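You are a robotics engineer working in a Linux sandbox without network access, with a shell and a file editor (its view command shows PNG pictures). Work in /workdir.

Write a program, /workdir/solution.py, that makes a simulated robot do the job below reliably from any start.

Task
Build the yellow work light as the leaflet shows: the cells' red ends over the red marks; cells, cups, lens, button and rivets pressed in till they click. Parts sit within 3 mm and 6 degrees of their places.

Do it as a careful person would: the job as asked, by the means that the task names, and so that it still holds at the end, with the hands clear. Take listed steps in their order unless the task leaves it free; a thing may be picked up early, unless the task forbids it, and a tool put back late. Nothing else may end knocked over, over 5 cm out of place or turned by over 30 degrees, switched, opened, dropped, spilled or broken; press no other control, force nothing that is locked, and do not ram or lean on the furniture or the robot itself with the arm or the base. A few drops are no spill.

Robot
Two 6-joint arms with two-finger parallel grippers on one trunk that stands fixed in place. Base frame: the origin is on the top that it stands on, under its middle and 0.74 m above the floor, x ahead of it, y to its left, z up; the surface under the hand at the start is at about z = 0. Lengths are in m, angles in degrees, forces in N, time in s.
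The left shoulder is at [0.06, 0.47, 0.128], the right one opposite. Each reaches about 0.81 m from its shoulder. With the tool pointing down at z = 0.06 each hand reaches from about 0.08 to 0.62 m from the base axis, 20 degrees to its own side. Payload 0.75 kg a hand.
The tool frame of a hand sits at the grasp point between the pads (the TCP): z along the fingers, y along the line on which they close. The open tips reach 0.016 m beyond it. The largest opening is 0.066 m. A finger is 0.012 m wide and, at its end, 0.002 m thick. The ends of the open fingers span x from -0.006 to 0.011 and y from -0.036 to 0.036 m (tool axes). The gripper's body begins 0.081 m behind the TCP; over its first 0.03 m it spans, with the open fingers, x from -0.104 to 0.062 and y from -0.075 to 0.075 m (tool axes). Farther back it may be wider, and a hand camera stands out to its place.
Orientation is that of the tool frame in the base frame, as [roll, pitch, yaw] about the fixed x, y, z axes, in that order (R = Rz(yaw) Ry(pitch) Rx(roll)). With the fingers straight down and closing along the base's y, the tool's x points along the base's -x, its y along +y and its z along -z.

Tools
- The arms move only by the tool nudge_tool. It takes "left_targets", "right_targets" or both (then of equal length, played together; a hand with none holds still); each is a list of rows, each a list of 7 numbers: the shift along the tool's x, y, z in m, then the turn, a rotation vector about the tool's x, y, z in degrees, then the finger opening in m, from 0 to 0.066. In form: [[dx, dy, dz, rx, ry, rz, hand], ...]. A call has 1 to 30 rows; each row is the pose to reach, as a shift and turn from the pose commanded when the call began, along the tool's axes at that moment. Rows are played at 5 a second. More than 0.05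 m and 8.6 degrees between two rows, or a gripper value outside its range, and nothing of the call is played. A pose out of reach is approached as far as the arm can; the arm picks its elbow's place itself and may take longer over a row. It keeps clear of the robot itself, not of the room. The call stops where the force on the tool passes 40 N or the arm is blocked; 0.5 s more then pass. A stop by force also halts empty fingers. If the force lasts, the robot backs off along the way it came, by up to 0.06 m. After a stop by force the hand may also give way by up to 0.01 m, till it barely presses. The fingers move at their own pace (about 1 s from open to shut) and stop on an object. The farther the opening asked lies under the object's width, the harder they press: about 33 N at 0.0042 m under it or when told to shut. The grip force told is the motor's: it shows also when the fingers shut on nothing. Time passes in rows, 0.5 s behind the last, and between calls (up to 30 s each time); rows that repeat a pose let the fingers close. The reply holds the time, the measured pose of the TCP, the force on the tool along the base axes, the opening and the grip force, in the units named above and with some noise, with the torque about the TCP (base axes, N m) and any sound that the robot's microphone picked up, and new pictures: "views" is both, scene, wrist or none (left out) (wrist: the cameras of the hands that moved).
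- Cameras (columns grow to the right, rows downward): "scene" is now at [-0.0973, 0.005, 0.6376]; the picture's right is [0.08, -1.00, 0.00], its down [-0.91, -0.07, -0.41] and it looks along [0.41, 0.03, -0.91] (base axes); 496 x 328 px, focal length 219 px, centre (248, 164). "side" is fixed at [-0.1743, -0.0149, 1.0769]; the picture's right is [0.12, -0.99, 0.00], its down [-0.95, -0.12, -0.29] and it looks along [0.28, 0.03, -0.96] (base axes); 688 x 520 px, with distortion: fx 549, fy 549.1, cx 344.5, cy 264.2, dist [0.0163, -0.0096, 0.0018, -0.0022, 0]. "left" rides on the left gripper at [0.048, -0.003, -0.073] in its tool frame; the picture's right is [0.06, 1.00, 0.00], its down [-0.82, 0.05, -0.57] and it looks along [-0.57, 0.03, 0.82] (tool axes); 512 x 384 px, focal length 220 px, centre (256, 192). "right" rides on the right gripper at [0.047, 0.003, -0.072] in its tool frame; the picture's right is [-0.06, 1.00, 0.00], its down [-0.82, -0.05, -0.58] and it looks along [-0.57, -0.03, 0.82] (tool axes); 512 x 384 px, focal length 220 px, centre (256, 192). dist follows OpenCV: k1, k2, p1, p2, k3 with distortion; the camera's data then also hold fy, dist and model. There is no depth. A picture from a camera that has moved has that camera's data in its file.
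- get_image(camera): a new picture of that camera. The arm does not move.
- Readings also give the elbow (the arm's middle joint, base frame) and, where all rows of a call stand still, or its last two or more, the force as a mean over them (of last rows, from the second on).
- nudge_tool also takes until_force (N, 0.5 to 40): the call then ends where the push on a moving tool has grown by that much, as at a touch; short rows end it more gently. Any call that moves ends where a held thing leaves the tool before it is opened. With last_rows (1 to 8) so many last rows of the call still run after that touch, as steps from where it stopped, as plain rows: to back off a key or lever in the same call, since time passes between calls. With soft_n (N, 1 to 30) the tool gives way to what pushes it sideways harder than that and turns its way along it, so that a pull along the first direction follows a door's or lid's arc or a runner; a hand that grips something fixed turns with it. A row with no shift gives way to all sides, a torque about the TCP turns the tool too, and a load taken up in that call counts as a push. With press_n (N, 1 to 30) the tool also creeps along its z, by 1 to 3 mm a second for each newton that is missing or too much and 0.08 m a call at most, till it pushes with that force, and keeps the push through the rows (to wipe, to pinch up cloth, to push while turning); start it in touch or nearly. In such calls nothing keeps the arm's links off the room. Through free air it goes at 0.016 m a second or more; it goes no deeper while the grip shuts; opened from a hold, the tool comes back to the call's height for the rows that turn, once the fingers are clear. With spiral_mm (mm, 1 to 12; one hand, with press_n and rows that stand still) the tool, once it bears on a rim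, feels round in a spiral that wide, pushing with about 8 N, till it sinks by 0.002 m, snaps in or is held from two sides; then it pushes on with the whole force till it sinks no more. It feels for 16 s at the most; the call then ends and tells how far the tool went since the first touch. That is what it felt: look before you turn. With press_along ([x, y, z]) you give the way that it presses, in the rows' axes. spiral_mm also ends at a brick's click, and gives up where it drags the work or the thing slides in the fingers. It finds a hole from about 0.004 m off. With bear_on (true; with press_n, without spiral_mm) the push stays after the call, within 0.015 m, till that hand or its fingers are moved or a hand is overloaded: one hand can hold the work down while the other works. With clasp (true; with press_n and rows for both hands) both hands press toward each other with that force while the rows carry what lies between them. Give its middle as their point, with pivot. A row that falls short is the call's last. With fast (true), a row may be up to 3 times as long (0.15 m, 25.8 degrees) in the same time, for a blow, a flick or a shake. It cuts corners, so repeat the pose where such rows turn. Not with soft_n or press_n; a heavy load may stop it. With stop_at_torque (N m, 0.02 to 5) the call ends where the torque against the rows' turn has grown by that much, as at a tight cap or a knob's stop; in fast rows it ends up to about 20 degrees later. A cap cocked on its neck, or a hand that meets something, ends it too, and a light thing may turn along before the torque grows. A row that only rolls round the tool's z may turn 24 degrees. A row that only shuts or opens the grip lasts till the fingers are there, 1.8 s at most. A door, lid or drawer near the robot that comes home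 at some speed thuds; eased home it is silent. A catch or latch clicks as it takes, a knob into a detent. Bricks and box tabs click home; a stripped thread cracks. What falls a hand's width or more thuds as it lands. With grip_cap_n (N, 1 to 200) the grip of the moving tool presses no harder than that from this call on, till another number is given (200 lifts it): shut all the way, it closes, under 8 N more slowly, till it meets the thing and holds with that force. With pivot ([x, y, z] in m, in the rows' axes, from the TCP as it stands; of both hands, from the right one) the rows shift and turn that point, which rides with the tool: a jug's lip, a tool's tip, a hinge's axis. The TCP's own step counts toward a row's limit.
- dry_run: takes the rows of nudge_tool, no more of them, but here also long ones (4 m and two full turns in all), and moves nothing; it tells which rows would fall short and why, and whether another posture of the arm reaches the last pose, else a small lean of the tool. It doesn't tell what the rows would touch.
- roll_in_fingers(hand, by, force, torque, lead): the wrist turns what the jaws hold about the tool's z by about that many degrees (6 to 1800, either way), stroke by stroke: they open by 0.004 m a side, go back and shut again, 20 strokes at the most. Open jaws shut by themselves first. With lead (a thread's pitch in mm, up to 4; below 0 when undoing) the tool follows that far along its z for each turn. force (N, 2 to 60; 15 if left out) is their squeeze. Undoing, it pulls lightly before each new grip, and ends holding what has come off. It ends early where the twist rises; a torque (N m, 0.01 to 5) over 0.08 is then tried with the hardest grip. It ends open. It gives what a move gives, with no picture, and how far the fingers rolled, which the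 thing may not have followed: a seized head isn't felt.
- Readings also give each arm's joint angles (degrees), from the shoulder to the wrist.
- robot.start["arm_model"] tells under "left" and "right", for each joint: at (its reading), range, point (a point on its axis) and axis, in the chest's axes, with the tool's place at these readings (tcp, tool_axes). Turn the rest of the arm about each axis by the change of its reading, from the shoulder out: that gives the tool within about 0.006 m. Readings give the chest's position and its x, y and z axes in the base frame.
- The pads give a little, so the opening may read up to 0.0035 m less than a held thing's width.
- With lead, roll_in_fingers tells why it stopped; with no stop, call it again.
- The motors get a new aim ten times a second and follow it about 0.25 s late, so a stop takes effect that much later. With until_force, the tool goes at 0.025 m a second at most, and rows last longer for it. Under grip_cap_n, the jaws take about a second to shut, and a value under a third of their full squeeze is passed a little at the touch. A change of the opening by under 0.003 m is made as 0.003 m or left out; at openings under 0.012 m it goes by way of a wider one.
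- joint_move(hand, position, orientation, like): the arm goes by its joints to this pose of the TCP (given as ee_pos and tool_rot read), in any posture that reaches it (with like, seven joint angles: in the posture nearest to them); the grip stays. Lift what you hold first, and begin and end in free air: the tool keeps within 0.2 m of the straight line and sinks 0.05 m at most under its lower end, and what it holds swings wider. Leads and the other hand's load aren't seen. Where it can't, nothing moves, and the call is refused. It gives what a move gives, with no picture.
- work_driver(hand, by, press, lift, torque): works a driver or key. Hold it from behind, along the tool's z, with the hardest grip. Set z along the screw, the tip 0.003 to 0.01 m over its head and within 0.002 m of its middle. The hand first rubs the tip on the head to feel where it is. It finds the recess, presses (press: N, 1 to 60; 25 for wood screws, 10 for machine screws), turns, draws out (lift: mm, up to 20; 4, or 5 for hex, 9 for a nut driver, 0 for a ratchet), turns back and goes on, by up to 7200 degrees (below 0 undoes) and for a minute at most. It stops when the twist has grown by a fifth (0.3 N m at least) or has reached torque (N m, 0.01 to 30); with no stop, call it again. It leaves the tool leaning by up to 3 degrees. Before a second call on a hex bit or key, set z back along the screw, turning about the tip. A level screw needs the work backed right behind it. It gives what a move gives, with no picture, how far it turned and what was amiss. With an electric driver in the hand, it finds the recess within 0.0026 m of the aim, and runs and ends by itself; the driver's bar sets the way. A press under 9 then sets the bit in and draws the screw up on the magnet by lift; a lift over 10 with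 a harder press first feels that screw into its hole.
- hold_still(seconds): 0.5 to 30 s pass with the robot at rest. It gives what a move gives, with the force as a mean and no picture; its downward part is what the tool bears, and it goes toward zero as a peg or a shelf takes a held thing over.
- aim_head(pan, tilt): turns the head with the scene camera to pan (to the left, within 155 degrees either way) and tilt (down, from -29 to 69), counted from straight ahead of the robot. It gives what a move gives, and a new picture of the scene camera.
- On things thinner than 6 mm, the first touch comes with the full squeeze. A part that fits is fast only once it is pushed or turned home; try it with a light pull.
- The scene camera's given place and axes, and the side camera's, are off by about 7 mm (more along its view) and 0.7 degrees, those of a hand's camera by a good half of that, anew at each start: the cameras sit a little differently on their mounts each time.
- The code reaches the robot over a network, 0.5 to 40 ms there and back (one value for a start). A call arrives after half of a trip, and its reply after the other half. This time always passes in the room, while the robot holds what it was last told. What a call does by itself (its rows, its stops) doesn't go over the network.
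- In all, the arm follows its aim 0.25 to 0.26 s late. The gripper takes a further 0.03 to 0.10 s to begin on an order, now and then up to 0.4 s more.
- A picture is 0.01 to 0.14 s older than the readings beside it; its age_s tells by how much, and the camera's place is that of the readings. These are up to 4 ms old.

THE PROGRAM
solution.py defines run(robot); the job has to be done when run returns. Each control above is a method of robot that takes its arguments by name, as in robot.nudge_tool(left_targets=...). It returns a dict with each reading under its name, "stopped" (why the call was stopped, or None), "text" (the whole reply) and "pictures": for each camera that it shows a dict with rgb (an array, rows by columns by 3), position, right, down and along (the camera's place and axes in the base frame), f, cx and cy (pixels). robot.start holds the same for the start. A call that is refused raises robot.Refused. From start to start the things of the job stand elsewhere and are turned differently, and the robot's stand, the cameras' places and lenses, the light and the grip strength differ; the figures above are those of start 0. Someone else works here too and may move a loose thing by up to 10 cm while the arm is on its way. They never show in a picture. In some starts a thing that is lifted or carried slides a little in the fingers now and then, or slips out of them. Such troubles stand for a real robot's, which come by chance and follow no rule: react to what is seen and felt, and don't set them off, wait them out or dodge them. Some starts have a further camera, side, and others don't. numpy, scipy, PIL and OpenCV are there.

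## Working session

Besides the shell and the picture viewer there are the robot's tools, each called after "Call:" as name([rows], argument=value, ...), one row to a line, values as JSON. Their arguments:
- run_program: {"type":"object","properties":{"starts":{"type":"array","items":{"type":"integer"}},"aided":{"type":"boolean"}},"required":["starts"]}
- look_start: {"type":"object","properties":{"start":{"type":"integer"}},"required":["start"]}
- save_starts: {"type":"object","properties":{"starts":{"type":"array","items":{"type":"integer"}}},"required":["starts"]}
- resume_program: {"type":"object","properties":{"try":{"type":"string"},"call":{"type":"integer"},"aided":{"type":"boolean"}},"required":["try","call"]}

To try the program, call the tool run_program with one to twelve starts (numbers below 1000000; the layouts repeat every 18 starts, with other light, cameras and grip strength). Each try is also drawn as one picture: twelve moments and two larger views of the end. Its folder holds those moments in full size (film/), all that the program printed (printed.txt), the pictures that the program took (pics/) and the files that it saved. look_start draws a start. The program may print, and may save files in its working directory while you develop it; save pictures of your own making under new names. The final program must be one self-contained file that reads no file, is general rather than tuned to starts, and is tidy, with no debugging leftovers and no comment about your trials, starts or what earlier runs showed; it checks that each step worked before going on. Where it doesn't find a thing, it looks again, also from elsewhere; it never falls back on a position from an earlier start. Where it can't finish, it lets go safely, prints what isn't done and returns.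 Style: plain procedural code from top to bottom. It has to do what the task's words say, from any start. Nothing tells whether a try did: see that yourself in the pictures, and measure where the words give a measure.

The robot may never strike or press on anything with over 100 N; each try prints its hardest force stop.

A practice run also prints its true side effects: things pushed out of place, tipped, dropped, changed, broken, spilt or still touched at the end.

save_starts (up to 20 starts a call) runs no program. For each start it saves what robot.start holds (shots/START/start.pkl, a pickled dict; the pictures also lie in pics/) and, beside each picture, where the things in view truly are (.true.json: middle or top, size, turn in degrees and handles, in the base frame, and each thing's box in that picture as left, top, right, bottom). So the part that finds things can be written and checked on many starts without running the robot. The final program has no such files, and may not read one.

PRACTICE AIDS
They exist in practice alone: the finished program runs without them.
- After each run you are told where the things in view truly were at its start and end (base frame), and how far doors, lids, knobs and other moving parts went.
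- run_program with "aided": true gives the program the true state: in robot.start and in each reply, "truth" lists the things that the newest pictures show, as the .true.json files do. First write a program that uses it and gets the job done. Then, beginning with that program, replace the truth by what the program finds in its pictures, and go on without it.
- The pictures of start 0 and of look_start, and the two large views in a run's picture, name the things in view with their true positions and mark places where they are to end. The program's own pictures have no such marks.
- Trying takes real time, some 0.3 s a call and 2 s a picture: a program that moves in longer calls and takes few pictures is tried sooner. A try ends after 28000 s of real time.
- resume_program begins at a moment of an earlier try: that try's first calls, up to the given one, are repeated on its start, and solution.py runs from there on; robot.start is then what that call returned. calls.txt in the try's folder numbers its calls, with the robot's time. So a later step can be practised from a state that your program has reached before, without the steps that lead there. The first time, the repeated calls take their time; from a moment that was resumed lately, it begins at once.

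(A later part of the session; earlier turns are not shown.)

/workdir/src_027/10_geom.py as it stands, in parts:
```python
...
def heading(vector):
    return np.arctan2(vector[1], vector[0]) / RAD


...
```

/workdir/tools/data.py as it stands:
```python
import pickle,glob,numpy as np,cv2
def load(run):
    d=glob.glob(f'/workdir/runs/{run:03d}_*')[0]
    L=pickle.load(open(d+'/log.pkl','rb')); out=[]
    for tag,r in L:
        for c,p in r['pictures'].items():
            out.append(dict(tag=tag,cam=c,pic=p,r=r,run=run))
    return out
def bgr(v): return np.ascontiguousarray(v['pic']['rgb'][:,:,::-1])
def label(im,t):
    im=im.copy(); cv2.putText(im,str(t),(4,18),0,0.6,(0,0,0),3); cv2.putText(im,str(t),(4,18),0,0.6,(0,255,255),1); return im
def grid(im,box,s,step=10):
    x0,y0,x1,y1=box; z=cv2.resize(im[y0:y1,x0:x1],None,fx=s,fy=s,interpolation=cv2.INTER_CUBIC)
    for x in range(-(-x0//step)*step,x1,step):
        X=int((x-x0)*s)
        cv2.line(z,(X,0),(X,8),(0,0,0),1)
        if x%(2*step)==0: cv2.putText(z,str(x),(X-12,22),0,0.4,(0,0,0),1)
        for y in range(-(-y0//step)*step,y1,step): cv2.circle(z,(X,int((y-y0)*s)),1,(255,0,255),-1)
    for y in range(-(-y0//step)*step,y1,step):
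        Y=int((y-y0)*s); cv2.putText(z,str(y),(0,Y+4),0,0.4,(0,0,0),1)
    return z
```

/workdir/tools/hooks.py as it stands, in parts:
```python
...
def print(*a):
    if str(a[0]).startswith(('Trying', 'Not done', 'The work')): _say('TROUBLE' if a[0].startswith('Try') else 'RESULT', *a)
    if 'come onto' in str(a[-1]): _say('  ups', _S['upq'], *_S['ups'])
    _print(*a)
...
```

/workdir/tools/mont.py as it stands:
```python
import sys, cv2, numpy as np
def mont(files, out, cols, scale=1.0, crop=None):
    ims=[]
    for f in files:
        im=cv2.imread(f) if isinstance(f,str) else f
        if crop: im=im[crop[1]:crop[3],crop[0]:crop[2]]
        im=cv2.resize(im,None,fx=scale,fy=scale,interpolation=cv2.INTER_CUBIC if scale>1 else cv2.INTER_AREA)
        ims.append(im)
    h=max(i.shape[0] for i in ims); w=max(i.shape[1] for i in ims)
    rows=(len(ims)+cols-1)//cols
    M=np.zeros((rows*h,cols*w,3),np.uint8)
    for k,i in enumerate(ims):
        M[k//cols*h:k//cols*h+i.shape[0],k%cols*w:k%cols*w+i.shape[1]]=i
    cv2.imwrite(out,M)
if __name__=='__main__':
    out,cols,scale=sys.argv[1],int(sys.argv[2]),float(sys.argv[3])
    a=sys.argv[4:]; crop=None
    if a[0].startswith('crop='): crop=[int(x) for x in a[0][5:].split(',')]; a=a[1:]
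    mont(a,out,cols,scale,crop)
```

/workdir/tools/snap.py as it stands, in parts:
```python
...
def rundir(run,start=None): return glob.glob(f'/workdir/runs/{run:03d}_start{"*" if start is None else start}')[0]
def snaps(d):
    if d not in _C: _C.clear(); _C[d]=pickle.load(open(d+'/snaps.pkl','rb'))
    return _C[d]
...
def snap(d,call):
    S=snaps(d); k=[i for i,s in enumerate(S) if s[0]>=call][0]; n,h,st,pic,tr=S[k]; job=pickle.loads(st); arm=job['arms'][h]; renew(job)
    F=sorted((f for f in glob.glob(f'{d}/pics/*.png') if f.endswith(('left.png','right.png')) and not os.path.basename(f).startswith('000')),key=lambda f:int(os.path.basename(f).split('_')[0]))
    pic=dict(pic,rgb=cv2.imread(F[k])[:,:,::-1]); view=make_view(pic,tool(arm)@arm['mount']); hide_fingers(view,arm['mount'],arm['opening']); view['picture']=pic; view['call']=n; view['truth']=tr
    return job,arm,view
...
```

Call:
run_program(starts=[103,107,109,110,111,112,113,114,115,116,117,118], aided=true)

```text
start 103: the program ran to its end; ended at 1636 s after 826 calls; force stops 0; side effects: none; picture: runs/027_start103/film.png
truly, at the start (base frame, m): work light back middle [0.142, 0.129, 0.022], turned -106.0 degrees; switch board middle [-0.018, 0.191, 0.012], turned 32.0 degrees; lamp strip middle [0.186, -0.163, 0.006], turned -61.0 degrees; work light front middle [0.391, -0.254, 0.017], turned 40.0 degrees; lithium cell middle [0.36, 0.271, 0.009], turned 28.0 degrees; lithium cell middle [0.242, 0.332, 0.014], turned 149.0 degrees; beam cup middle [0.209, -0.393, 0.008], turned 160.0 degrees; beam cup middle [0.252, 0.166, 0.008], turned -151.0 degrees; beam cup middle [0.356, -0.072, 0.008], turned -80.0 degrees; beam cup middle [0.014, -0.088, 0.008],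 turned 72.0 degrees; bar lens middle [0.335, 0.037, 0.006], turned -155.0 degrees; rubber button middle [-0.018, 0.282, 0.009], turned 97.0 degrees; push rivet middle [0.47, 0.395, 0.006], turned -113.0 degrees; push rivet middle [0.422, 0.229, 0.006], turned 23.0 degrees; push rivet middle [0.345, 0.113, 0.006], turned -61.0 degrees; push rivet middle [0.33, 0.201, 0.006], turned 93.0 degrees
truly, at the end (base frame, m): work light back middle [0.241, 0.035, 0.022], turned -14.0 degrees; switch board middle [0.313, 0.017, 0.034], turned 166.0 degrees; lamp strip middle [0.224, 0.039, 0.025], turned -14.0 degrees; work light front middle [0.241, 0.035, 0.031], turned -14.0 degrees; lithium cell middle [0.254, 0.032, 0.013], turned -14.0 degrees; lithium cell middle [0.184, 0.049, 0.013], turned -14.0 degrees; beam cup middle [0.175, 0.052, 0.036], turned -65.0 degrees; beam cup middle [0.208, 0.043, 0.036], turned 90.0 degrees; beam cup middle [0.274, 0.027, 0.036], turned -141.0 degrees; beam cup middle [0.241, 0.035, 0.036], turned -77.0 degrees; bar lens middle [0.224, 0.039, 0.051], turned -14.0 degrees; rubber button middle [0.313, 0.017, 0.049], turned -172.0 degrees; push rivet middle [0.152, 0.077, 0.046], turned 116.0 degrees; push rivet middle [0.444, 0.21, 0.006], turned -16.0 degrees; push rivet middle [0.329, -0.007, 0.046], turned -162.0 degrees; push rivet middle [0.143, 0.04, 0.046], turned 148.0 degrees
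Trying again: the cell has moved
Trying again: the rivet cannot be gripped
Trying again: the rivet cannot be gripped
Trying again: the rivet cannot be gripped
Trying again: the rivet cannot be gripped
Trying again: the rivet cannot be gripped
Trying again: the rivet cannot be gripped
Trying again: the rivet cannot be gripped
Trying again: the rivet cannot be gripped
Trying again: the rivet cannot be gripped
Trying again: the rivet cannot be gripped
Trying again: the rivet cannot be gripped
Trying again: the rivet cannot be gripped
Trying again: the rivet cannot be gripped
Trying again: the rivet cannot be gripped
Not done: rivet
687  1636 END cpu 512

start 107: the program ran to its end; ended at 1057 s after 615 calls; force stops 0; side effects: none; picture: runs/027_start107/film.png
truly, at the start (base frame, m): work light back middle [0.279, -0.048, 0.022], turned 85.0 degrees; switch board middle [0.361, 0.227, 0.012], turned 62.0 degrees; lamp strip middle [0.114, -0.25, 0.006], turned 2.0 degrees; work light front middle [0.421, -0.332, 0.017], turned 3.0 degrees; lithium cell middle [0.071, 0.325, 0.009], turned 39.0 degrees; lithium cell middle [0.491, 0.301, 0.009], turned -162.0 degrees; beam cup middle [0.366, -0.23, 0.008], turned -142.0 degrees; beam cup middle [0.253, 0.111, 0.008], turned 29.0 degrees; beam cup middle [0.365, -0.019, 0.008], turned -176.0 degrees; beam cup middle [0.298, -0.204, 0.008], turned 1.0 degrees; bar lens middle [0.423, 0.105, 0.006], turned -68.0 degrees; rubber button middle [0.494, 0.252, 0.009], turned -136.0 degrees; push rivet middle [0.346, 0.101, 0.006], turned 20.0 degrees; push rivet middle [0.334, 0.324, 0.006], turned 91.0 degrees; push rivet middle [0.144, 0.077, 0.006], turned 43.0 degrees; push rivet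 middle [0.129, 0.178, 0.006], turned 125.0 degrees
truly, at the end (base frame, m): work light back middle [0.215, -0.021, 0.022], turned -150.0 degrees; switch board middle [0.151, -0.059, 0.034], turned 31.0 degrees; lamp strip middle [0.23, -0.012, 0.025], turned -150.0 degrees; work light front middle [0.214, -0.021, 0.031], turned -150.0 degrees; lithium cell middle [0.266, 0.009, 0.013], turned -150.0 degrees; lithium cell middle [0.203, -0.028, 0.013], turned -150.0 degrees; beam cup middle [0.244, -0.004, 0.036], turned -141.0 degrees; beam cup middle [0.215, -0.021, 0.036], turned -30.0 degrees; beam cup middle [0.185, -0.038, 0.036], turned -26.0 degrees; beam cup middle [0.274, 0.013, 0.036], turned -9.0 degrees; bar lens middle [0.229, -0.013, 0.051], turned 30.0 degrees; rubber button middle [0.151, -0.059, 0.049], turned -30.0 degrees; push rivet middle [0.141, -0.086, 0.046], turned -123.0 degrees; push rivet middle [0.288, 0.044, 0.046], turned 30.0 degrees; push rivet middle [0.122, -0.053, 0.046], turned 58.0 degrees; push rivet middle [0.307, 0.011, 0.046], turned -25.0 degrees
The work light is built.
585  1057 END cpu 44

start 109: the program ran to its end; ended at 1359 s after 866 calls; force stops 1, the hardest at 42 N; side effects: none; picture: runs/027_start109/film.png
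truly, at the start (base frame, m): work light back middle [0.362, -0.215, 0.022], turned -103.0 degrees; switch board middle [0.493, -0.003, 0.012], turned -18.0 degrees; lamp strip middle [0.363, -0.432, 0.006], turned 1.0 degrees; work light front middle [0.48, -0.214, 0.017], turned -91.0 degrees; lithium cell middle [0.312, 0.254, 0.009], turned 157.0 degrees; lithium cell middle [0.551, 0.255, 0.009], turned 30.0 degrees; beam cup middle [0.187, -0.103, 0.008], turned -22.0 degrees; beam cup middle [0.384, -0.052, 0.008], turned -5.0 degrees; beam cup middle [0.22, -0.388, 0.008], turned 120.0 degrees; beam cup middle [0.118, -0.204, 0.008], turned -44.0 degrees; bar lens middle [0.493, 0.144, 0.006], turned -94.0 degrees; rubber button middle [0.468, -0.062, 0.009], turned 13.0 degrees; push rivet middle [0.246, 0.22, 0.006], turned -169.0 degrees; push rivet middle [0.257, 0.149, 0.012], turned 16.0 degrees; push rivet middle [0.368, 0.059, 0.006], turned -150.0 degrees; push rivet middle [0.423, 0.247, 0.006], turned -113.0 degrees
truly, at the end (base frame, m): work light back middle [0.172, 0.058, 0.022], turned -90.0 degrees; switch board middle [0.172, -0.016, 0.034], turned -91.0 degrees; lamp strip middle [0.173, 0.075, 0.025], turned -90.0 degrees; work light front middle [0.172, 0.058, 0.031], turned -90.0 degrees; lithium cell middle [0.173, 0.117, 0.013], turned -90.0 degrees; beam cup middle [0.173, 0.058, 0.036], turned -26.0 degrees; beam cup middle [0.172, 0.024, 0.036], turned -126.0 degrees; beam cup middle [0.173, 0.126, 0.036], turned -76.0 degrees; beam cup middle [0.173, 0.092, 0.036], turned -45.0 degrees; bar lens middle [0.172, 0.075, 0.051], turned -91.0 degrees; rubber button middle [0.172, -0.016, 0.049], turned 27.0 degrees; push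 rivet middle [0.154, 0.154, 0.046], turned 80.0 degrees; push rivet middle [0.192, 0.154, 0.046], turned 135.0 degrees; push rivet middle [0.191, -0.038, 0.046], turned 2.0 degrees; push rivet middle [0.153, -0.038, 0.046], turned 53.0 degrees; key torch middle [0.285, -0.79, 0.011], turned 71.0 degrees
Trying again: the lens has moved
Trying again: the lens's seat is not in sight
Trying again: stopped in row 9 (left hand): the held thing left the tool; the commanded pose is now the measured one
The work light is built.
774  1359 END cpu 60

start 110: the program ran to its end; ended at 1141 s after 676 calls; force stops 0; side effects: none; picture: runs/027_start110/film.png
truly, at the start (base frame, m): work light back middle [0.316, 0.074, 0.022], turned 87.0 degrees; switch board middle [0.395, 0.318, 0.012], turned -108.0 degrees; lamp strip middle [0.189, -0.087, 0.006], turned -92.0 degrees; work light front middle [0.507, -0.199, 0.017], turned 32.0 degrees; lithium cell middle [0.176, 0.31, 0.009], turned -67.0 degrees; lithium cell middle [0.327, 0.242, 0.009], turned -50.0 degrees; beam cup middle [0.166, 0.043, 0.008], turned -5.0 degrees; beam cup middle [0.243, 0.16, 0.008], turned 149.0 degrees; beam cup middle [0.409, -0.005, 0.008], turned 141.0 degrees; beam cup middle [0.304, -0.132, 0.008], turned 138.0 degrees; bar lens middle [0.472, 0.166, 0.006], turned -82.0 degrees; rubber button middle [0.383, 0.15, 0.009], turned 132.0 degrees; push rivet middle [0.482, 0.426, 0.006], turned 137.0 degrees; push rivet middle [0.456, 0.31, 0.006], turned 67.0 degrees; push rivet middle [0.387, 0.429, 0.006], turned 43.0 degrees; push rivet middle [0.398, 0.372, 0.006], turned 24.0 degrees
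truly, at the end (base frame, m): work light back middle [0.244, 0.038, 0.022], turned -14.0 degrees; switch board middle [0.316, 0.02, 0.034], turned -14.0 degrees; lamp strip middle [0.227, 0.042, 0.025], turned -14.0 degrees; work light front middle [0.244, 0.038, 0.031], turned -14.0 degrees; lithium cell middle [0.187, 0.052, 0.013], turned -13.0 degrees; beam cup middle [0.178, 0.054, 0.036], turned -123.0 degrees; beam cup middle [0.211, 0.046, 0.036], turned 31.0 degrees; beam cup middle [0.277, 0.03, 0.036], turned -172.0 degrees; beam cup middle [0.244, 0.038, 0.036], turned 94.0 degrees; bar lens middle [0.227, 0.042, 0.051], turned 166.0 degrees; rubber button middle [0.316, 0.02, 0.049], turned 118.0 degrees; push rivet middle [0.333, -0.003, 0.046], turned 63.0 degrees; push rivet middle [0.342, 0.034, 0.046], turned 37.0 degrees; push rivet middle [0.146, 0.042, 0.046], turned 121.0 degrees; push rivet middle [0.155, 0.079, 0.046], turned 139.0 degrees; key torch middle [0.284, -0.59, 0.011], turned 71.0 degrees
Trying again: the button has moved
The work light is built.
644  1141 END cpu 47

start 111: the program ran to its end; ended at 1179 s after 647 calls; force stops 0; side effects: none; picture: runs/027_start111/film.png
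truly, at the start (base frame, m): work light back middle [0.244, 0.138, 0.022], turned 4.0 degrees; switch board middle [0.471, 0.184, 0.012], turned 139.0 degrees; lamp strip middle [0.132, -0.164, 0.006], turned 141.0 degrees; work light front middle [0.372, -0.312, 0.017], turned -95.0 degrees; lithium cell middle [0.36, 0.509, 0.009], turned 9.0 degrees; lithium cell middle [0.293, 0.389, 0.012], turned 163.0 degrees; beam cup middle [0.394, 0.007, 0.008], turned 61.0 degrees; beam cup middle [0.398, 0.099, 0.008], turned 42.0 degrees; beam cup middle [0.282, -0.092, 0.008], turned -140.0 degrees; beam cup middle [0.317, -0.019, 0.008], turned -71.0 degrees; bar lens middle [0.472, -0.084, 0.006], turned -104.0 degrees; rubber button middle [0.255, 0.023, 0.009], turned 75.0 degrees; push rivet middle [0.295, 0.046, 0.006], turned -160.0 degrees; push rivet middle [0.476, 0.233, 0.006], turned 58.0 degrees; push rivet middle [0.486, 0.091, 0.006], turned -10.0 degrees; push rivet middle [0.336, 0.231, 0.006], turned 41.0 degrees
truly, at the end (base frame, m): work light back middle [0.246, 0.136, 0.022], turned 4.0 degrees; switch board middle [0.32, 0.142, 0.034], turned -176.0 degrees; lamp strip middle [0.229, 0.134, 0.025], turned 4.0 degrees; work light front middle [0.246, 0.136, 0.031], turned 4.0 degrees; lithium cell middle [0.26, 0.137, 0.013], turned 5.0 degrees; lithium cell middle [0.187, 0.132, 0.013], turned 4.0 degrees; beam cup middle [0.28, 0.138, 0.036], turned 36.0 degrees; beam cup middle [0.212, 0.133, 0.036], turned -95.0 degrees; beam cup middle [0.178, 0.131, 0.036], turned 118.0 degrees; beam cup middle [0.246, 0.136, 0.036], turned -36.0 degrees; bar lens middle [0.229, 0.135, 0.051], turned 4.0 degrees; rubber button middle [0.32, 0.142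, 0.049], turned 140.0 degrees; push rivet middle [0.343, 0.124, 0.046], turned -139.0 degrees; push rivet middle [0.149, 0.148, 0.046], turned 174.0 degrees; push rivet middle [0.34, 0.162, 0.046], turned -69.0 degrees; push rivet middle [0.152, 0.11, 0.046], turned 170.0 degrees
Trying again: the cell has moved
The work light is built.
647  1179 END cpu 54

start 112: the program ran to its end; ended at 1348 s after 860 calls; force stops 0; side effects: none; picture: runs/027_start112/film.png
truly, at the start (base frame, m): work light back middle [0.272, 0.086, 0.022], turned -89.0 degrees; switch board middle [0.201, 0.191, 0.012], turned 70.0 degrees; lamp strip middle [0.154, -0.246, 0.006], turned -163.0 degrees; work light front middle [0.39, -0.155, 0.017], turned 104.0 degrees; lithium cell middle [0.403, 0.228, 0.009], turned -175.0 degrees; lithium cell middle [0.396, 0.48, 0.009], turned -28.0 degrees; beam cup middle [0.355, 0.146, 0.008], turned -16.0 degrees; beam cup middle [0.301, -0.098, 0.008], turned -68.0 degrees; beam cup middle [0.116, 0.076, 0.008], turned 122.0 degrees; beam cup middle [0.305, -0.348, 0.008], turned -168.0 degrees; bar lens middle [0.409, 0.075, 0.006], turned -89.0 degrees; rubber button middle [0.217, 0.434, 0.009], turned -98.0 degrees; push rivet middle [0.198, 0.237, 0.006], turned 60.0 degrees; push rivet middle [0.428, 0.429, 0.006], turned -29.0 degrees; push rivet middle [0.2, 0.077, 0.006], turned -121.0 degrees; push rivet middle [0.102, 0.274, 0.006], turned -154.0 degrees
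truly, at the end (base frame, m): work light back middle [0.248, -0.029, 0.022], turned 14.0 degrees; switch board middle [0.32, -0.012, 0.034], turned -166.0 degrees; lamp strip middle [0.232, -0.033, 0.025], turned 14.0 degrees; work light front middle [0.248, -0.03, 0.031], turned 14.0 degrees; lithium cell middle [0.262, -0.026, 0.013], turned 14.0 degrees; lithium cell middle [0.191, -0.044, 0.013], turned 14.0 degrees; beam cup middle [0.249, -0.029, 0.036], turned 13.0 degrees; beam cup middle [0.282, -0.021, 0.036], turned -99.0 degrees; beam cup middle [0.216, -0.038, 0.036], turned 46.0 degrees; beam cup middle [0.183, -0.046, 0.036], turned -3.0 degrees; bar lens middle [0.232, -0.034, 0.051], turned -166.0 degrees; rubber button middle [0.32, -0.012, 0.049], turned -69.0 degrees; push rivet middle [0.151, -0.034, 0.046], turned 122.0 degrees; push rivet middle [0.346, -0.024, 0.046], turned 77.0 degrees; push rivet middle [0.337, 0.013, 0.046], turned 86.0 degrees; push rivet middle [0.16, -0.071, 0.046], turned -136.0 degrees
Trying again: the cell has moved
Trying again: the strip is not in the fingers
Trying again: stopped in row 13 (right hand): the held thing left the tool; the commanded pose is now the measured one
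Trying again: stopped in row 3 (left hand): the held thing left the tool; the commanded pose is now the measured one
The work light is built.
736  1348 END cpu 61

start 113: the program ran to its end; ended at 1129 s after 694 calls; force stops 0; side effects: none; picture: runs/027_start113/film.png
truly, at the start (base frame, m): work light back middle [0.293, 0.061, 0.022], turned -94.0 degrees; switch board middle [0.198, 0.463, 0.012], turned -99.0 degrees; lamp strip middle [0.148, 0.064, 0.006], turned -96.0 degrees; work light front middle [0.389, -0.186, 0.017], turned -103.0 degrees; lithium cell middle [0.208, 0.153, 0.009], turned -89.0 degrees; lithium cell middle [0.377, 0.212, 0.009], turned -35.0 degrees; beam cup middle [0.181, -0.161, 0.008], turned -24.0 degrees; beam cup middle [0.518, -0.264, 0.008], turned -129.0 degrees; beam cup middle [0.207, -0.295, 0.008], turned 109.0 degrees; beam cup middle [0.283, -0.097, 0.008], turned -121.0 degrees; bar lens middle [0.4, 0.021, 0.006], turned 54.0 degrees; rubber button middle [0.474, 0.35, 0.009], turned 174.0 degrees; push rivet middle [0.085, 0.093, 0.006], turned 127.0 degrees; push rivet middle [0.423, 0.142, 0.006], turned -15.0 degrees; push rivet middle [0.441, 0.209, 0.006], turned -60.0 degrees; push rivet middle [0.121, 0.277, 0.006], turned -104.0 degrees
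truly, at the end (base frame, m): work light back middle [0.226, -0.024, 0.022], turned -149.0 degrees; switch board middle [0.162, -0.063, 0.034], turned 31.0 degrees; lamp strip middle [0.24, -0.016, 0.025], turned -149.0 degrees; work light front middle [0.226, -0.024, 0.031], turned -149.0 degrees; lithium cell middle [0.277, 0.006, 0.014], turned -149.0 degrees; lithium cell middle [0.214, -0.032, 0.013], turned -149.0 degrees; beam cup middle [0.255, -0.007, 0.036], turned -53.0 degrees; beam cup middle [0.196, -0.042, 0.036], turned 174.0 degrees; beam cup middle [0.284, 0.011, 0.036], turned 76.0 degrees; beam cup middle [0.226, -0.024, 0.036], turned -134.0 degrees; bar lens middle [0.24, -0.016, 0.051], turned -149.0 degrees; rubber button middle [0.162, -0.063, 0.049], turned 14.0 degrees; push rivet middle [0.318, 0.008, 0.046], turned -18.0 degrees; push rivet middle [0.153, -0.09, 0.046], turned 81.0 degrees; push rivet middle [0.134, -0.057, 0.046], turned 62.0 degrees; push rivet middle [0.299, 0.041, 0.046], turned 31.0 degrees
The work light is built.
647  1129 END cpu 49

start 114: the program ran to its end; ended at 1145 s after 640 calls; force stops 0; side effects: none; picture: runs/027_start114/film.png
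truly, at the start (base frame, m): work light back middle [0.309, 0.009, 0.022], turned -50.0 degrees; switch board middle [0.474, 0.373, 0.012], turned 173.0 degrees; lamp strip middle [0.288, -0.254, 0.006], turned 149.0 degrees; work light front middle [0.485, -0.17, 0.017], turned 94.0 degrees; lithium cell middle [0.248, 0.436, 0.009], turned 168.0 degrees; lithium cell middle [0.136, 0.139, 0.009], turned 26.0 degrees; beam cup middle [0.392, -0.163, 0.008], turned -89.0 degrees; beam cup middle [0.134, -0.027, 0.008], turned 122.0 degrees; beam cup middle [0.401, -0.242, 0.008], turned -171.0 degrees; beam cup middle [0.448, -0.348, 0.008], turned 142.0 degrees; bar lens middle [0.473, 0.036, 0.006], turned 69.0 degrees; rubber button middle [0.289, 0.516, 0.009], turned 12.0 degrees; push rivet middle [0.448, 0.261, 0.006], turned 45.0 degrees; push rivet middle [0.49, 0.26, 0.006], turned 21.0 degrees; push rivet middle [0.459, 0.188, 0.006], turned 98.0 degrees; push rivet middle [0.329, 0.32, 0.012], turned 121.0 degrees
truly, at the end (base frame, m): work light back middle [0.237, 0.038, 0.022], turned 166.0 degrees; switch board middle [0.165, 0.056, 0.034], turned -15.0 degrees; lamp strip middle [0.254, 0.034, 0.025], turned 166.0 degrees; work light front middle [0.238, 0.038, 0.031], turned 166.0 degrees; lithium cell middle [0.294, 0.024, 0.013], turned 167.0 degrees; lithium cell middle [0.224, 0.042, 0.013], turned 166.0 degrees; beam cup middle [0.205, 0.046, 0.036], turned 27.0 degrees; beam cup middle [0.238, 0.038, 0.036], turned 168.0 degrees; beam cup middle [0.271, 0.03, 0.036], turned 160.0 degrees; beam cup middle [0.304, 0.022, 0.036], turned 114.0 degrees; bar lens middle [0.254, 0.034, 0.051], turned 166.0 degrees; rubber button middle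 [0.165, 0.056, 0.049], turned 161.0 degrees; push rivet middle [0.326, -0.003, 0.046], turned 31.0 degrees; push rivet middle [0.148, 0.079, 0.046], turned 106.0 degrees; push rivet middle [0.139, 0.042, 0.046], turned 135.0 degrees; push rivet middle [0.335, 0.034, 0.046], turned 48.0 degrees
Trying again: stopped in row 3 (right hand): the held thing left the tool; the commanded pose is now the measured one
The work light is built.
624  1145 END cpu 47

start 115: the program ran to its end; ended at 1164 s after 799 calls; force stops 0; side effects: none; picture: runs/027_start115/film.png
truly, at the start (base frame, m): work light back middle [0.271, 0.1, 0.022], turned -79.0 degrees; switch board middle [0.214, 0.513, 0.012], turned -101.0 degrees; lamp strip middle [0.193, -0.239, 0.006], turned 79.0 degrees; work light front middle [0.337, -0.293, 0.017], turned -95.0 degrees; lithium cell middle [0.363, 0.368, 0.009], turned -86.0 degrees; lithium cell middle [0.123, 0.084, 0.009], turned 57.0 degrees; beam cup middle [0.143, -0.076, 0.008], turned 143.0 degrees; beam cup middle [0.18, 0.048, 0.008], turned 86.0 degrees; beam cup middle [0.193, 0.098, 0.008], turned 91.0 degrees; beam cup middle [0.241, -0.046, 0.008], turned -95.0 degrees; bar lens middle [0.434, 0.161, 0.006], turned 76.0 degrees; rubber button middle [0.052, 0.285, 0.009], turned -69.0 degrees; push rivet middle [0.317, 0.242, 0.006], turned 23.0 degrees; push rivet middle [0.218, 0.397, 0.012], turned -3.0 degrees; push rivet middle [0.123, 0.023, 0.006], turned 157.0 degrees; push rivet middle [0.413, 0.265, 0.006], turned 64.0 degrees
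truly, at the end (base frame, m): work light back middle [0.3, 0.111, 0.022], turned -65.0 degrees; switch board middle [0.331, 0.044, 0.034], turned -66.0 degrees; lamp strip middle [0.293, 0.126, 0.025], turned -65.0 degrees; work light front middle [0.3, 0.111, 0.031], turned -65.0 degrees; lithium cell middle [0.275, 0.164, 0.013], turned -65.0 degrees; lithium cell middle [0.305, 0.098, 0.013], turned -65.0 degrees; beam cup middle [0.286, 0.141, 0.036], turned -44.0 degrees; beam cup middle [0.3, 0.111, 0.036], turned 126.0 degrees; beam cup middle [0.271, 0.172, 0.036], turned -94.0 degrees; beam cup middle [0.314, 0.08, 0.036], turned -85.0 degrees; bar lens middle [0.293, 0.126, 0.051], turned 115.0 degrees; rubber button middle [0.331, 0.044, 0.049], turned -56.0 degrees; push rivet middle [0.242, 0.19, 0.046], turned 69.0 degrees; push rivet middle [0.357, 0.032, 0.046], turned 56.0 degrees; push rivet middle [0.323, 0.016, 0.046], turned -131.0 degrees; push rivet middle [0.276, 0.206, 0.046], turned 99.0 degrees
The work light is built.
648  1164 END cpu 57

start 116: the program ran to its end; ended at 1561 s after 937 calls; force stops 1, the hardest at 49 N; side effects: none; picture: runs/027_start116/film.png
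truly, at the start (base frame, m): work light back middle [0.336, -0.081, 0.022], turned -104.0 degrees; switch board middle [0.436, -0.147, 0.012], turned -9.0 degrees; lamp strip middle [0.318, -0.482, 0.006], turned -7.0 degrees; work light front middle [0.494, -0.32, 0.017], turned -85.0 degrees; lithium cell middle [0.425, 0.046, 0.009], turned 74.0 degrees; lithium cell middle [0.41, 0.189, 0.009], turned -106.0 degrees; beam cup middle [0.485, 0.003, 0.008], turned -22.0 degrees; beam cup middle [0.119, -0.19, 0.008], turned -67.0 degrees; beam cup middle [0.291, -0.312, 0.008], turned 47.0 degrees; beam cup middle [0.215, -0.203, 0.008], turned -113.0 degrees; bar lens middle [0.506, -0.123, 0.006], turned 95.0 degrees; rubber button middle [0.221, 0.365, 0.009], turned 136.0 degrees; push rivet middle [0.178, 0.252, 0.006], turned 168.0 degrees; push rivet middle [0.246, -0.123, 0.006], turned 135.0 degrees; push rivet middle [0.212, -0.011, 0.006], turned 151.0 degrees; push rivet middle [0.136, 0.229, 0.006], turned 52.0 degrees
truly, at the end (base frame, m): work light back middle [0.248, -0.041, 0.022], turned 15.0 degrees; switch board middle [0.32, -0.022, 0.034], turned 14.0 degrees; lamp strip middle [0.232, -0.045, 0.025], turned 15.0 degrees; work light front middle [0.248, -0.041, 0.031], turned 15.0 degrees; lithium cell middle [0.262, -0.038, 0.013], turned 15.0 degrees; beam cup middle [0.281, -0.032, 0.036], turned -41.0 degrees; beam cup middle [0.216, -0.05, 0.036], turned 37.0 degrees; beam cup middle [0.183, -0.058, 0.036], turned -149.0 degrees; beam cup middle [0.248, -0.041, 0.036], turned -129.0 degrees; bar lens middle [0.232, -0.045, 0.051], turned -165.0 degrees; rubber button middle [0.32, -0.022, 0.049], turned -179.0 degrees; push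 rivet middle [0.336, 0.002, 0.046], turned -166.0 degrees; push rivet middle [0.346, -0.035, 0.046], turned -18.0 degrees; push rivet middle [0.16, -0.085, 0.046], turned -135.0 degrees; push rivet middle [0.151, -0.048, 0.046], turned 121.0 degrees; key torch middle [0.285, -0.79, 0.011], turned 71.0 degrees
Trying again: no clear way
Trying again: the rivet has moved
Trying again: the rivet has moved
Trying again: the rivet is not in the fingers
Trying again: the rivet has moved
Trying again: the rivet cannot be gripped
The work light is built.
812  1561 END cpu 137

start 117: the program ran to its end; ended at 1203 s after 673 calls; force stops 0; side effects: none; picture: runs/027_start117/film.png
truly, at the start (base frame, m): work light back middle [0.186, -0.089, 0.022], turned -84.0 degrees; switch board middle [0.022, 0.125, 0.012], turned 158.0 degrees; lamp strip middle [0.121, -0.301, 0.006], turned -152.0 degrees; work light front middle [0.316, -0.476, 0.017], turned 143.0 degrees; lithium cell middle [0.352, 0.326, 0.009], turned 54.0 degrees; lithium cell middle [0.06, 0.221, 0.009], turned 139.0 degrees; beam cup middle [0.335, -0.043, 0.008], turned -149.0 degrees; beam cup middle [0.295, -0.16, 0.008], turned -145.0 degrees; beam cup middle [0.064, -0.188, 0.008], turned 73.0 degrees; beam cup middle [0.491, -0.34, 0.008], turned -77.0 degrees; bar lens middle [0.39, 0.084, 0.006], turned -81.0 degrees; rubber button middle [0.283, -0.085, 0.009], turned 137.0 degrees; push rivet middle [0.252, 0.017, 0.006], turned 47.0 degrees; push rivet middle [0.352, -0.128, 0.006], turned 130.0 degrees; push rivet middle [0.101, -0.034, 0.006], turned 10.0 degrees; push rivet middle [0.281, 0.058, 0.006], turned 21.0 degrees
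truly, at the end (base frame, m): work light back middle [0.24, -0.038, 0.022], turned -165.0 degrees; switch board middle [0.168, -0.056, 0.034], turned 14.0 degrees; lamp strip middle [0.256, -0.033, 0.025], turned -165.0 degrees; work light front middle [0.239, -0.037, 0.031], turned -165.0 degrees; lithium cell middle [0.226, -0.041, 0.013], turned -165.0 degrees; lithium cell middle [0.297, -0.023, 0.013], turned -165.0 degrees; beam cup middle [0.306, -0.02, 0.036], turned -165.0 degrees; beam cup middle [0.24, -0.037, 0.036], turned -158.0 degrees; beam cup middle [0.273, -0.029, 0.036], turned 13.0 degrees; beam cup middle [0.207, -0.046, 0.036], turned 120.0 degrees; bar lens middle [0.256, -0.033, 0.051], turned 15.0 degrees; rubber button middle [0.168, -0.056, 0.049], turned -131.0 degrees; push rivet middle [0.152, -0.08, 0.046], turned -107.0 degrees; push rivet middle [0.338, -0.032, 0.046], turned -58.0 degrees; push rivet middle [0.328, 0.005, 0.046], turned 90.0 degrees; push rivet middle [0.142, -0.044, 0.046], turned 44.0 degrees
Trying again: the cell has moved
The work light is built.
672  1203 END cpu 52

start 118: the program ran to its end; ended at 1195 s after 675 calls; force stops 0; side effects: none; picture: runs/027_start118/film.png
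truly, at the start (base frame, m): work light back middle [0.335, -0.045, 0.022], turned -93.0 degrees; switch board middle [0.464, 0.26, 0.012], turned -71.0 degrees; lamp strip middle [0.268, -0.268, 0.006], turned -167.0 degrees; work light front middle [0.443, -0.384, 0.017], turned 81.0 degrees; lithium cell middle [0.154, 0.342, 0.009], turned 174.0 degrees; lithium cell middle [0.199, -0.001, 0.009], turned -108.0 degrees; beam cup middle [0.265, -0.13, 0.008], turned -53.0 degrees; beam cup middle [0.402, -0.175, 0.008], turned 106.0 degrees; beam cup middle [0.562, -0.339, 0.008], turned -62.0 degrees; beam cup middle [0.312, -0.394, 0.008], turned -140.0 degrees; bar lens middle [0.407, 0.089, 0.006], turned 85.0 degrees; rubber button middle [0.373, 0.191, 0.009], turned -77.0 degrees; push rivet middle [0.157, 0.062, 0.006], turned -137.0 degrees; push rivet middle [0.178, 0.16, 0.006], turned 166.0 degrees; push rivet middle [0.302, -0.189, 0.006], turned -135.0 degrees; push rivet middle [0.188, -0.173, 0.006], turned 143.0 degrees
truly, at the end (base frame, m): work light back middle [0.242, -0.037, 0.022], turned 13.0 degrees; switch board middle [0.314, -0.021, 0.034], turned 13.0 degrees; lamp strip middle [0.225, -0.04, 0.025], turned 13.0 degrees; work light front middle [0.241, -0.037, 0.031], turned 12.0 degrees; lithium cell middle [0.255, -0.034, 0.013], turned 13.0 degrees; lithium cell middle [0.184, -0.05, 0.013], turned 12.0 degrees; beam cup middle [0.208, -0.044, 0.036], turned 66.0 degrees; beam cup middle [0.241, -0.037, 0.036], turned 104.0 degrees; beam cup middle [0.275, -0.029, 0.036], turned -49.0 degrees; beam cup middle [0.175, -0.052, 0.036], turned 37.0 degrees; bar lens middle [0.224, -0.041, 0.051], turned 12.0 degrees; rubber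 button middle [0.314, -0.021, 0.049], turned -18.0 degrees; push rivet middle [0.331, 0.002, 0.046], turned 58.0 degrees; push rivet middle [0.144, -0.04, 0.046], turned -122.0 degrees; push rivet middle [0.339, -0.035, 0.046], turned -47.0 degrees; push rivet middle [0.152, -0.077, 0.046], turned -175.0 degrees
The work light is built.
659  1195 END cpu 51
```

```bash
cd /workdir; grep -c SHORT runs/027_*/trace.txt | tr '\n' ' '; echo; grep SHORT runs/027_*/trace.txt | sed 's/\[.stopped.*pictures.\]//' | cut -c1-300 | head -20; grep -E "TROUBLE|STEP 1[1-4]|plan rivet|inspect|DONE rivet" runs/027_start103/trace.txt | cut -c1-200 | sed -n '14,50p'; grep -vc "built" /tmp/m3.txt; wc -l /tmp/m3.txt; grep -v built /tmp/m3.txt | cut -c1-400
```

```text
runs/027_start103/trace.txt:0 runs/027_start107/trace.txt:0 runs/027_start109/trace.txt:0 runs/027_start110/trace.txt:0 runs/027_start111/trace.txt:0 runs/027_start112/trace.txt:0 runs/027_start113/trace.txt:0 runs/027_start114/trace.txt:0 runs/027_start115/trace.txt:0 runs/027_start116/trace.txt:0 runs/027_start117/trace.txt:0 runs/027_start118/trace.txt:0 
377   688  inspect front True
411   747  inspect lens True
440   796  inspect button True
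467   843 STEP 11 rivet
469   846  inspect rivet True
469   846  plan rivet cost inf 0.2s
469   846  plan rivet cost 2.2 left open 23.2 tool [ 337.9  192.1   17.9 -180.     0.   127.4] -> [331.8 197.   17.8 180.    0.  120. ] 0.0s
490   880 STEP 11 rivet
492   882  inspect rivet True
492   882  plan rivet cost 12.7 left open 23.2 tool [ 330.4  195.4   19.9 -180.    30.   -59.7] -> [134.   51.8  58.7 179.6 -59.8 -44.3] 0.3s
528   951 DONE rivet by hand [-1.2  0.3  4. ] back [0.24, 0.035, 0.022] -14.0 | cup[34.   0.2 36. ] y-127 t0; cup[-0.2  1.  36. ] y-63 t0; lens[-16.7   1.   51. ] y0 t0; button[74.2 -0.  49. ] y-159 t
528   951 STEP 12 rivet
531   958  inspect rivet True
531   958  plan rivet cost 14.3 left open 23.2 tool [478.8 403.   21.2 166.2  29.3  24.1] -> [ 149.6   91.2   59.4 -179.6  -59.9  -71.6] 0.2s
583  1050 DONE rivet by hand [ 0.1 -0.5  3.8] back [0.24, 0.035, 0.022] -14.0 | cup[ 0.  0. 36.] y-63 t0; lens[-16.5   0.   51. ] y0 t0; button[74.2 -0.  49. ] y-158 t0; rivet[-95.5  19.5  46. ] y130 
583  1050 STEP 13 rivet
585  1053  inspect rivet True
585  1053  plan rivet cost inf 0.3s
585  1053  plan rivet cost 1.9 left open 23.2 tool [ 344.   111.1   18.  -180.     0.  -151.8] -> [353.5 120.   17.8 180.    0.  180. ] 0.0s
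606  1089 STEP 13 rivet
608  1092  inspect rivet True
608  1092  plan rivet cost 13.2 left open 23.2 tool [349.6 120.2  19.9 180.   30.  179.9] -> [319.1 -14.3  58.9 178.6 -59.4  32. ] 0.3s
657  1174 DONE rivet by hand [-1.5 -1.8  4.9] back [0.241, 0.035, 0.022] -14.0 | lens[-17.5  -0.2  51. ] y0 t0; button[74.2 -0.  49. ] y-158 t0; rivet[-96.5  19.2  46. ] y130 t0; rivet[ 95.5 -19.5  46
657  1174 STEP 14 rivet
659  1178  inspect rivet True
659  1178  plan rivet cost inf 0.1s
659  1178  plan rivet cost inf 0.1s
659  1178  plan rivet cost inf 0.1s
659  1178  plan rivet cost inf 0.1s
659  1178  plan rivet cost inf 0.1s
659  1178  plan rivet cost inf 0.1s
659  1178  plan rivet cost inf 0.1s
659  1178  plan rivet cost inf 0.1s
659  1178  plan rivet cost inf 0.1s
659  1178  plan rivet cost inf 0.1s
659  1178  plan rivet cost inf 0.1s
659  1178 TROUBLE Trying again: the rivet cannot be gripped
2
93 /tmp/m3.txt
67 [('rivet', array([447., 405.]), 125), ('rivet', array([399., 206.]), -140), ('rivet', array([334.,  87.]), 124), ('rivet', array([328., 207.]), 118)] 13 sim601 cpu678 dry116 [238.  36. 165.] views56 lenL3 bacL2 views37 celL3 celL4 swiL3 strR1 cupR1 cupL0 cupR4 cupR1 froR1 lenL6 butL5 [Trying again: the rivet cannot be gripped] [Trying again: the rivet cannot be gripped] [Trying again: the rivet
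87 [] 15 sim629 cpu17 dry0 [226. -24.  30.] views48 cupL5 bacL1 views50 celL3 [Trying again: no cell is in sight] [Trying again: no cell is in sight] [Trying again: no cell is in sight] [Trying again: no cell is in sight] [Trying again: no cell is in sight] [Trying again: no cell is in sight] [Trying again: no cell is in sight] [Trying again: no cell is in sight] [Trying again: no cell is in sight
```

```bash
cd /workdir; grep -nE "rivet" runs/027_start103/trace.txt | grep -E "fit rivet|stock" | cut -c1-330 | awk 'NR<14 || /^[0-9]+:659/' | head -24; H=400 python3 tools/snap.py 27 103 1.5 659
```

```text
3:  7    11  stock leaf [438.7  68.9   0. ] back(139,128) front(385,-250) stand(191,343) strip(180,-164) lens(326,34) cell(353,268) cell(239,327) button(-20,276) switch(-20,183) cup(13,-90) cup(248,163) cup(209,-392) cup(352,-72) rivet(327,193) rivet(410,221) rivet(335,108) rivet(468,393) 5.5s
77:140   277   fit rivet r28 s0.26 n7 step [  0.   -5.5 -22.   52.6   0.    0. ] at [443.8 201.8   0.   52.6] 0.2s
79:142   280   fit rivet r28 s0.91 n24 step [ -0.   16.2  26.4 127.4  -0.   -0. ] at [335.6 195.3  -0.  127.4] 0.2s
80:142   280   fit rivet r28 s0.42 n12 step [  0.1 -32.1 -27.5 -38.9   0.   -0. ] at [446.1 201.5   0.1 -38.9] 0.2s
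82:144   283   fit rivet r28 s0.37 n7 step [  0.1 -31.9 -27.4 -39.1   0.   -0. ] at [446.1 201.8   0.1 -39.1] 0.1s
172:288   536   fit rivet r28 s0.84 n23 step [-0.   8.1  2.  26.6  0.   0. ] at [340.2 109.4  -0.   26.6] 0.2s
248:411   747   fit rivet r28 s0.94 n34 step [  -0.1   -5.9   29.5 -148.9   -0.     0. ] at [ 477.5  398.1   -0.1 -148.9] 0.2s
286:469   846   fit rivet r28 s0.94 n38 step [0.1 0.1 0.4 0.  0.  0. ] at [335.8 194.9   0.1 127.4] 0.2s
290:472   856   fit rivet r9 s0.90 n49 step [-0.   0.2 -0.5 -0.1 -0.   0. ] at [335.3 195.2   0.1 127.3] 0.0s
298:490   880   fit rivet r12 s0.94 n44 step [-0.   1.3  0.4  0.2 -0.   0. ] at [328.9 198.1  -0.  120.2] 0.0s
300:492   882   fit rivet r28 s0.90 n37 step [0.  0.2 0.3 0.1 0.  0. ] at [328.9 197.8   0.  120.3] 0.2s
301:492   882   fit rivet r28 s0.62 n11 step [  0.   -2.1 -15.8  73.    0.    0. ] at [443.4 202.2   0.   73. ] 0.2s
304:496   893   fit rivet r9 s0.92 n65 step [-0.1 -0.1  1.1 -0.2  0.1 -0. ] at [329.6 196.9  -0.1 120. ] 0.0s
400:659  1178   fit rivet r28 s0.81 n33 step [ 0.  -0.6 -0.6  1.1  0.   0. ] at [444.5 202.5   0.   74.1] 0.2s
```

View /workdir/v/a.png

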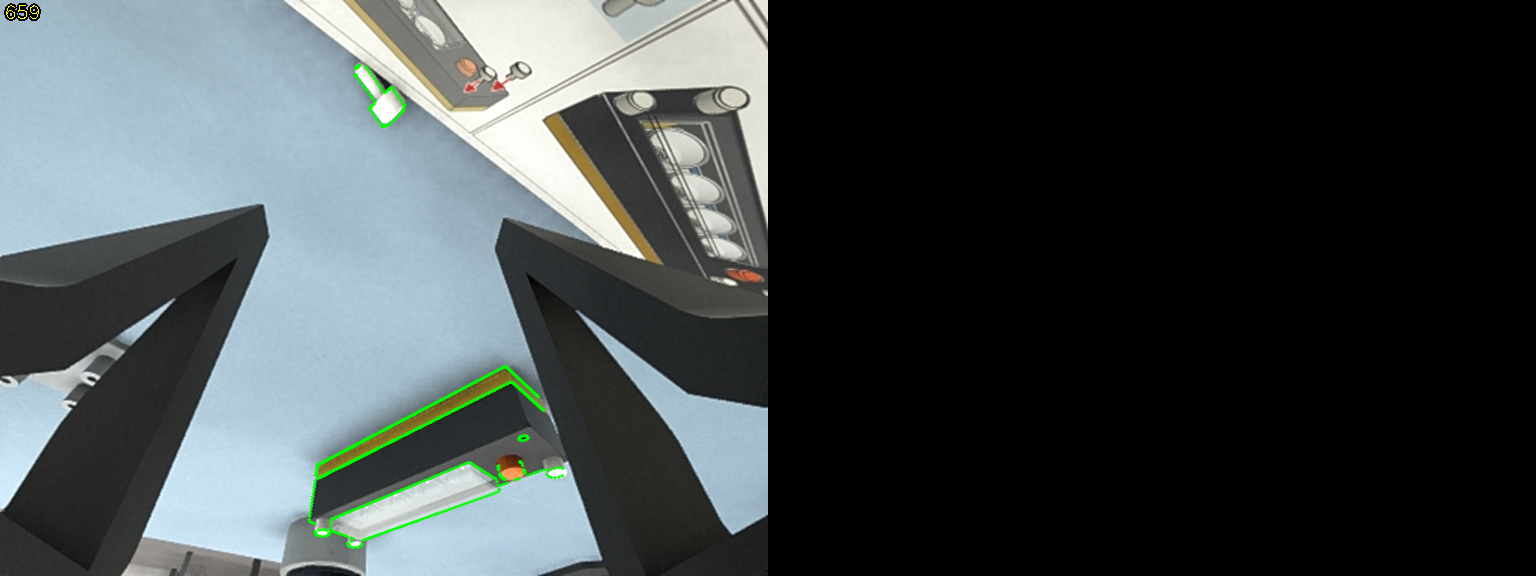

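```bash
cd /workdir; cat > /tmp/z.py <<'E'
import sys
__name__='x'
exec(open('/workdir/tools/snap.py').read())
S=snaps(rundir(27,103)); last={}
for n,h,st,pic,tr in S[:45]:
    T=tr['things'] if isinstance(tr,dict) else tr
    s=' '.join('%s%s/%d'%(t['name'].split()[-1],np.round(np.array(t['centre'][:2])*1000),t['yaw']) for t in T if ('rivet' in t['name'] or 'cell' in t['name']) and 0.38<t['centre'][0]<0.46 and 0.15<t['centre'][1]<0.33)
    if s!=last: print(n,h,s)
    last=s
job=pickle.loads(S[-1][2]); print(job['leaflet'][:3,3],heading(job['leaflet'][:,0]),job['bias'])
print({t['name'] for s in S for t in (s[4]['things'] if isinstance(s[4],dict) else s[4])})
E
python3 /tmp/z.py; sed -n '70,84p' runs/027_start103/trace.txt | cut -c1-200
```

```text
9 left 
16 left rivet[422. 229.]/23
18 left 
42 left rivet[422. 229.]/23
54 left 
68 left rivet[422. 229.]/23
77 left 
87 right rivet[422. 229.]/23
89 right 
91 right rivet[422. 229.]/23
96 right 
102 left cell[411. 201.]/36
108 left cell[411. 201.]/36 rivet[444. 210.]/-16
115 left cell[411. 201.]/36
140 left cell[411. 201.]/36 rivet[444. 210.]/-16
156 left cell[412. 200.]/37 rivet[444. 210.]/-16
159 left rivet[444. 210.]/-16
[443.61  70.12   0.  ] 0.0 [4.89 1.26 0.  ]
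{'lithium cell', 'bar lens', 'rubber button', 'push rivet', 'key torch', 'switch board', 'work light back', 'leaflet', 'lamp strip', 'parts stand', 'beam cup', 'work light front'}
130   263   align 1 from [-1.3 -0.  -0.5  0.1  0.  -0. ] to [-0.2  0.4  0.6  0.1  0.   0.1] trim [ 13  -6  11  -5 -25  13]
134   269    TEXT heard: snap
134   269   sink 0.0,0.0,16.1/4 -0.3,-0.1,9.2/6 -0.3,-0.5,6.1/9 -0.2,-0.3,2.2/13 miss [-0.2 -0.3  2.2 -0.   0.1 -0.1]
138   273   track [ 0.5 -0.3 -0.2 -0.   0.   0. ]
138   273 DONE cell by hand [-0.7 -0.   0.4] back [0.239, 0.037, 0.022] -14.0 | cell[-58.9   0.8  13. ] y0 t80
138   273 STEP 1 cell
140   277   fit cell r28 s0.00 n0 step [ 0.1 24.1  1.3 -3.9  0.   0. ] at [351.8 293.1  -0.   31.1] 0.1s
140   277   fit rivet r28 s0.26 n7 step [  0.   -5.5 -22.   52.6   0.    0. ] at [443.8 201.8   0.   52.6] 0.2s
142   280   fit cell r50 s0.11 n9 step [  0.  -34.5 -27.8 -17.4   0.    0. ] at [352.7 227.7   0.1  44.6] 0.1s
142   280   fit rivet r28 s0.91 n24 step [ -0.   16.2  26.4 127.4  -0.   -0. ] at [335.6 195.3  -0.  127.4] 0.2s
142   280   fit rivet r28 s0.42 n12 step [  0.1 -32.1 -27.5 -38.9   0.   -0. ] at [446.1 201.5   0.1 -38.9] 0.2s
144   283   fit cell r110 s0.95 n54 step [ -0.  -85.7  14.1  -8.3   0.    0. ] at [413.4 201.3   0.1  35.5] 1.5s
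144   283   fit rivet r28 s0.37 n7 step [  0.1 -31.9 -27.4 -39.1   0.   -0. ] at [446.1 201.8   0.1 -39.1] 0.1s
146   288   fit cell r28 s0.88 n85 step [-0.2 -0.3 -0.3 -0.3  0.  -0. ] at [413.3 200.9   0.3  35.7] 0.1s
146   288  inspect cell True
```

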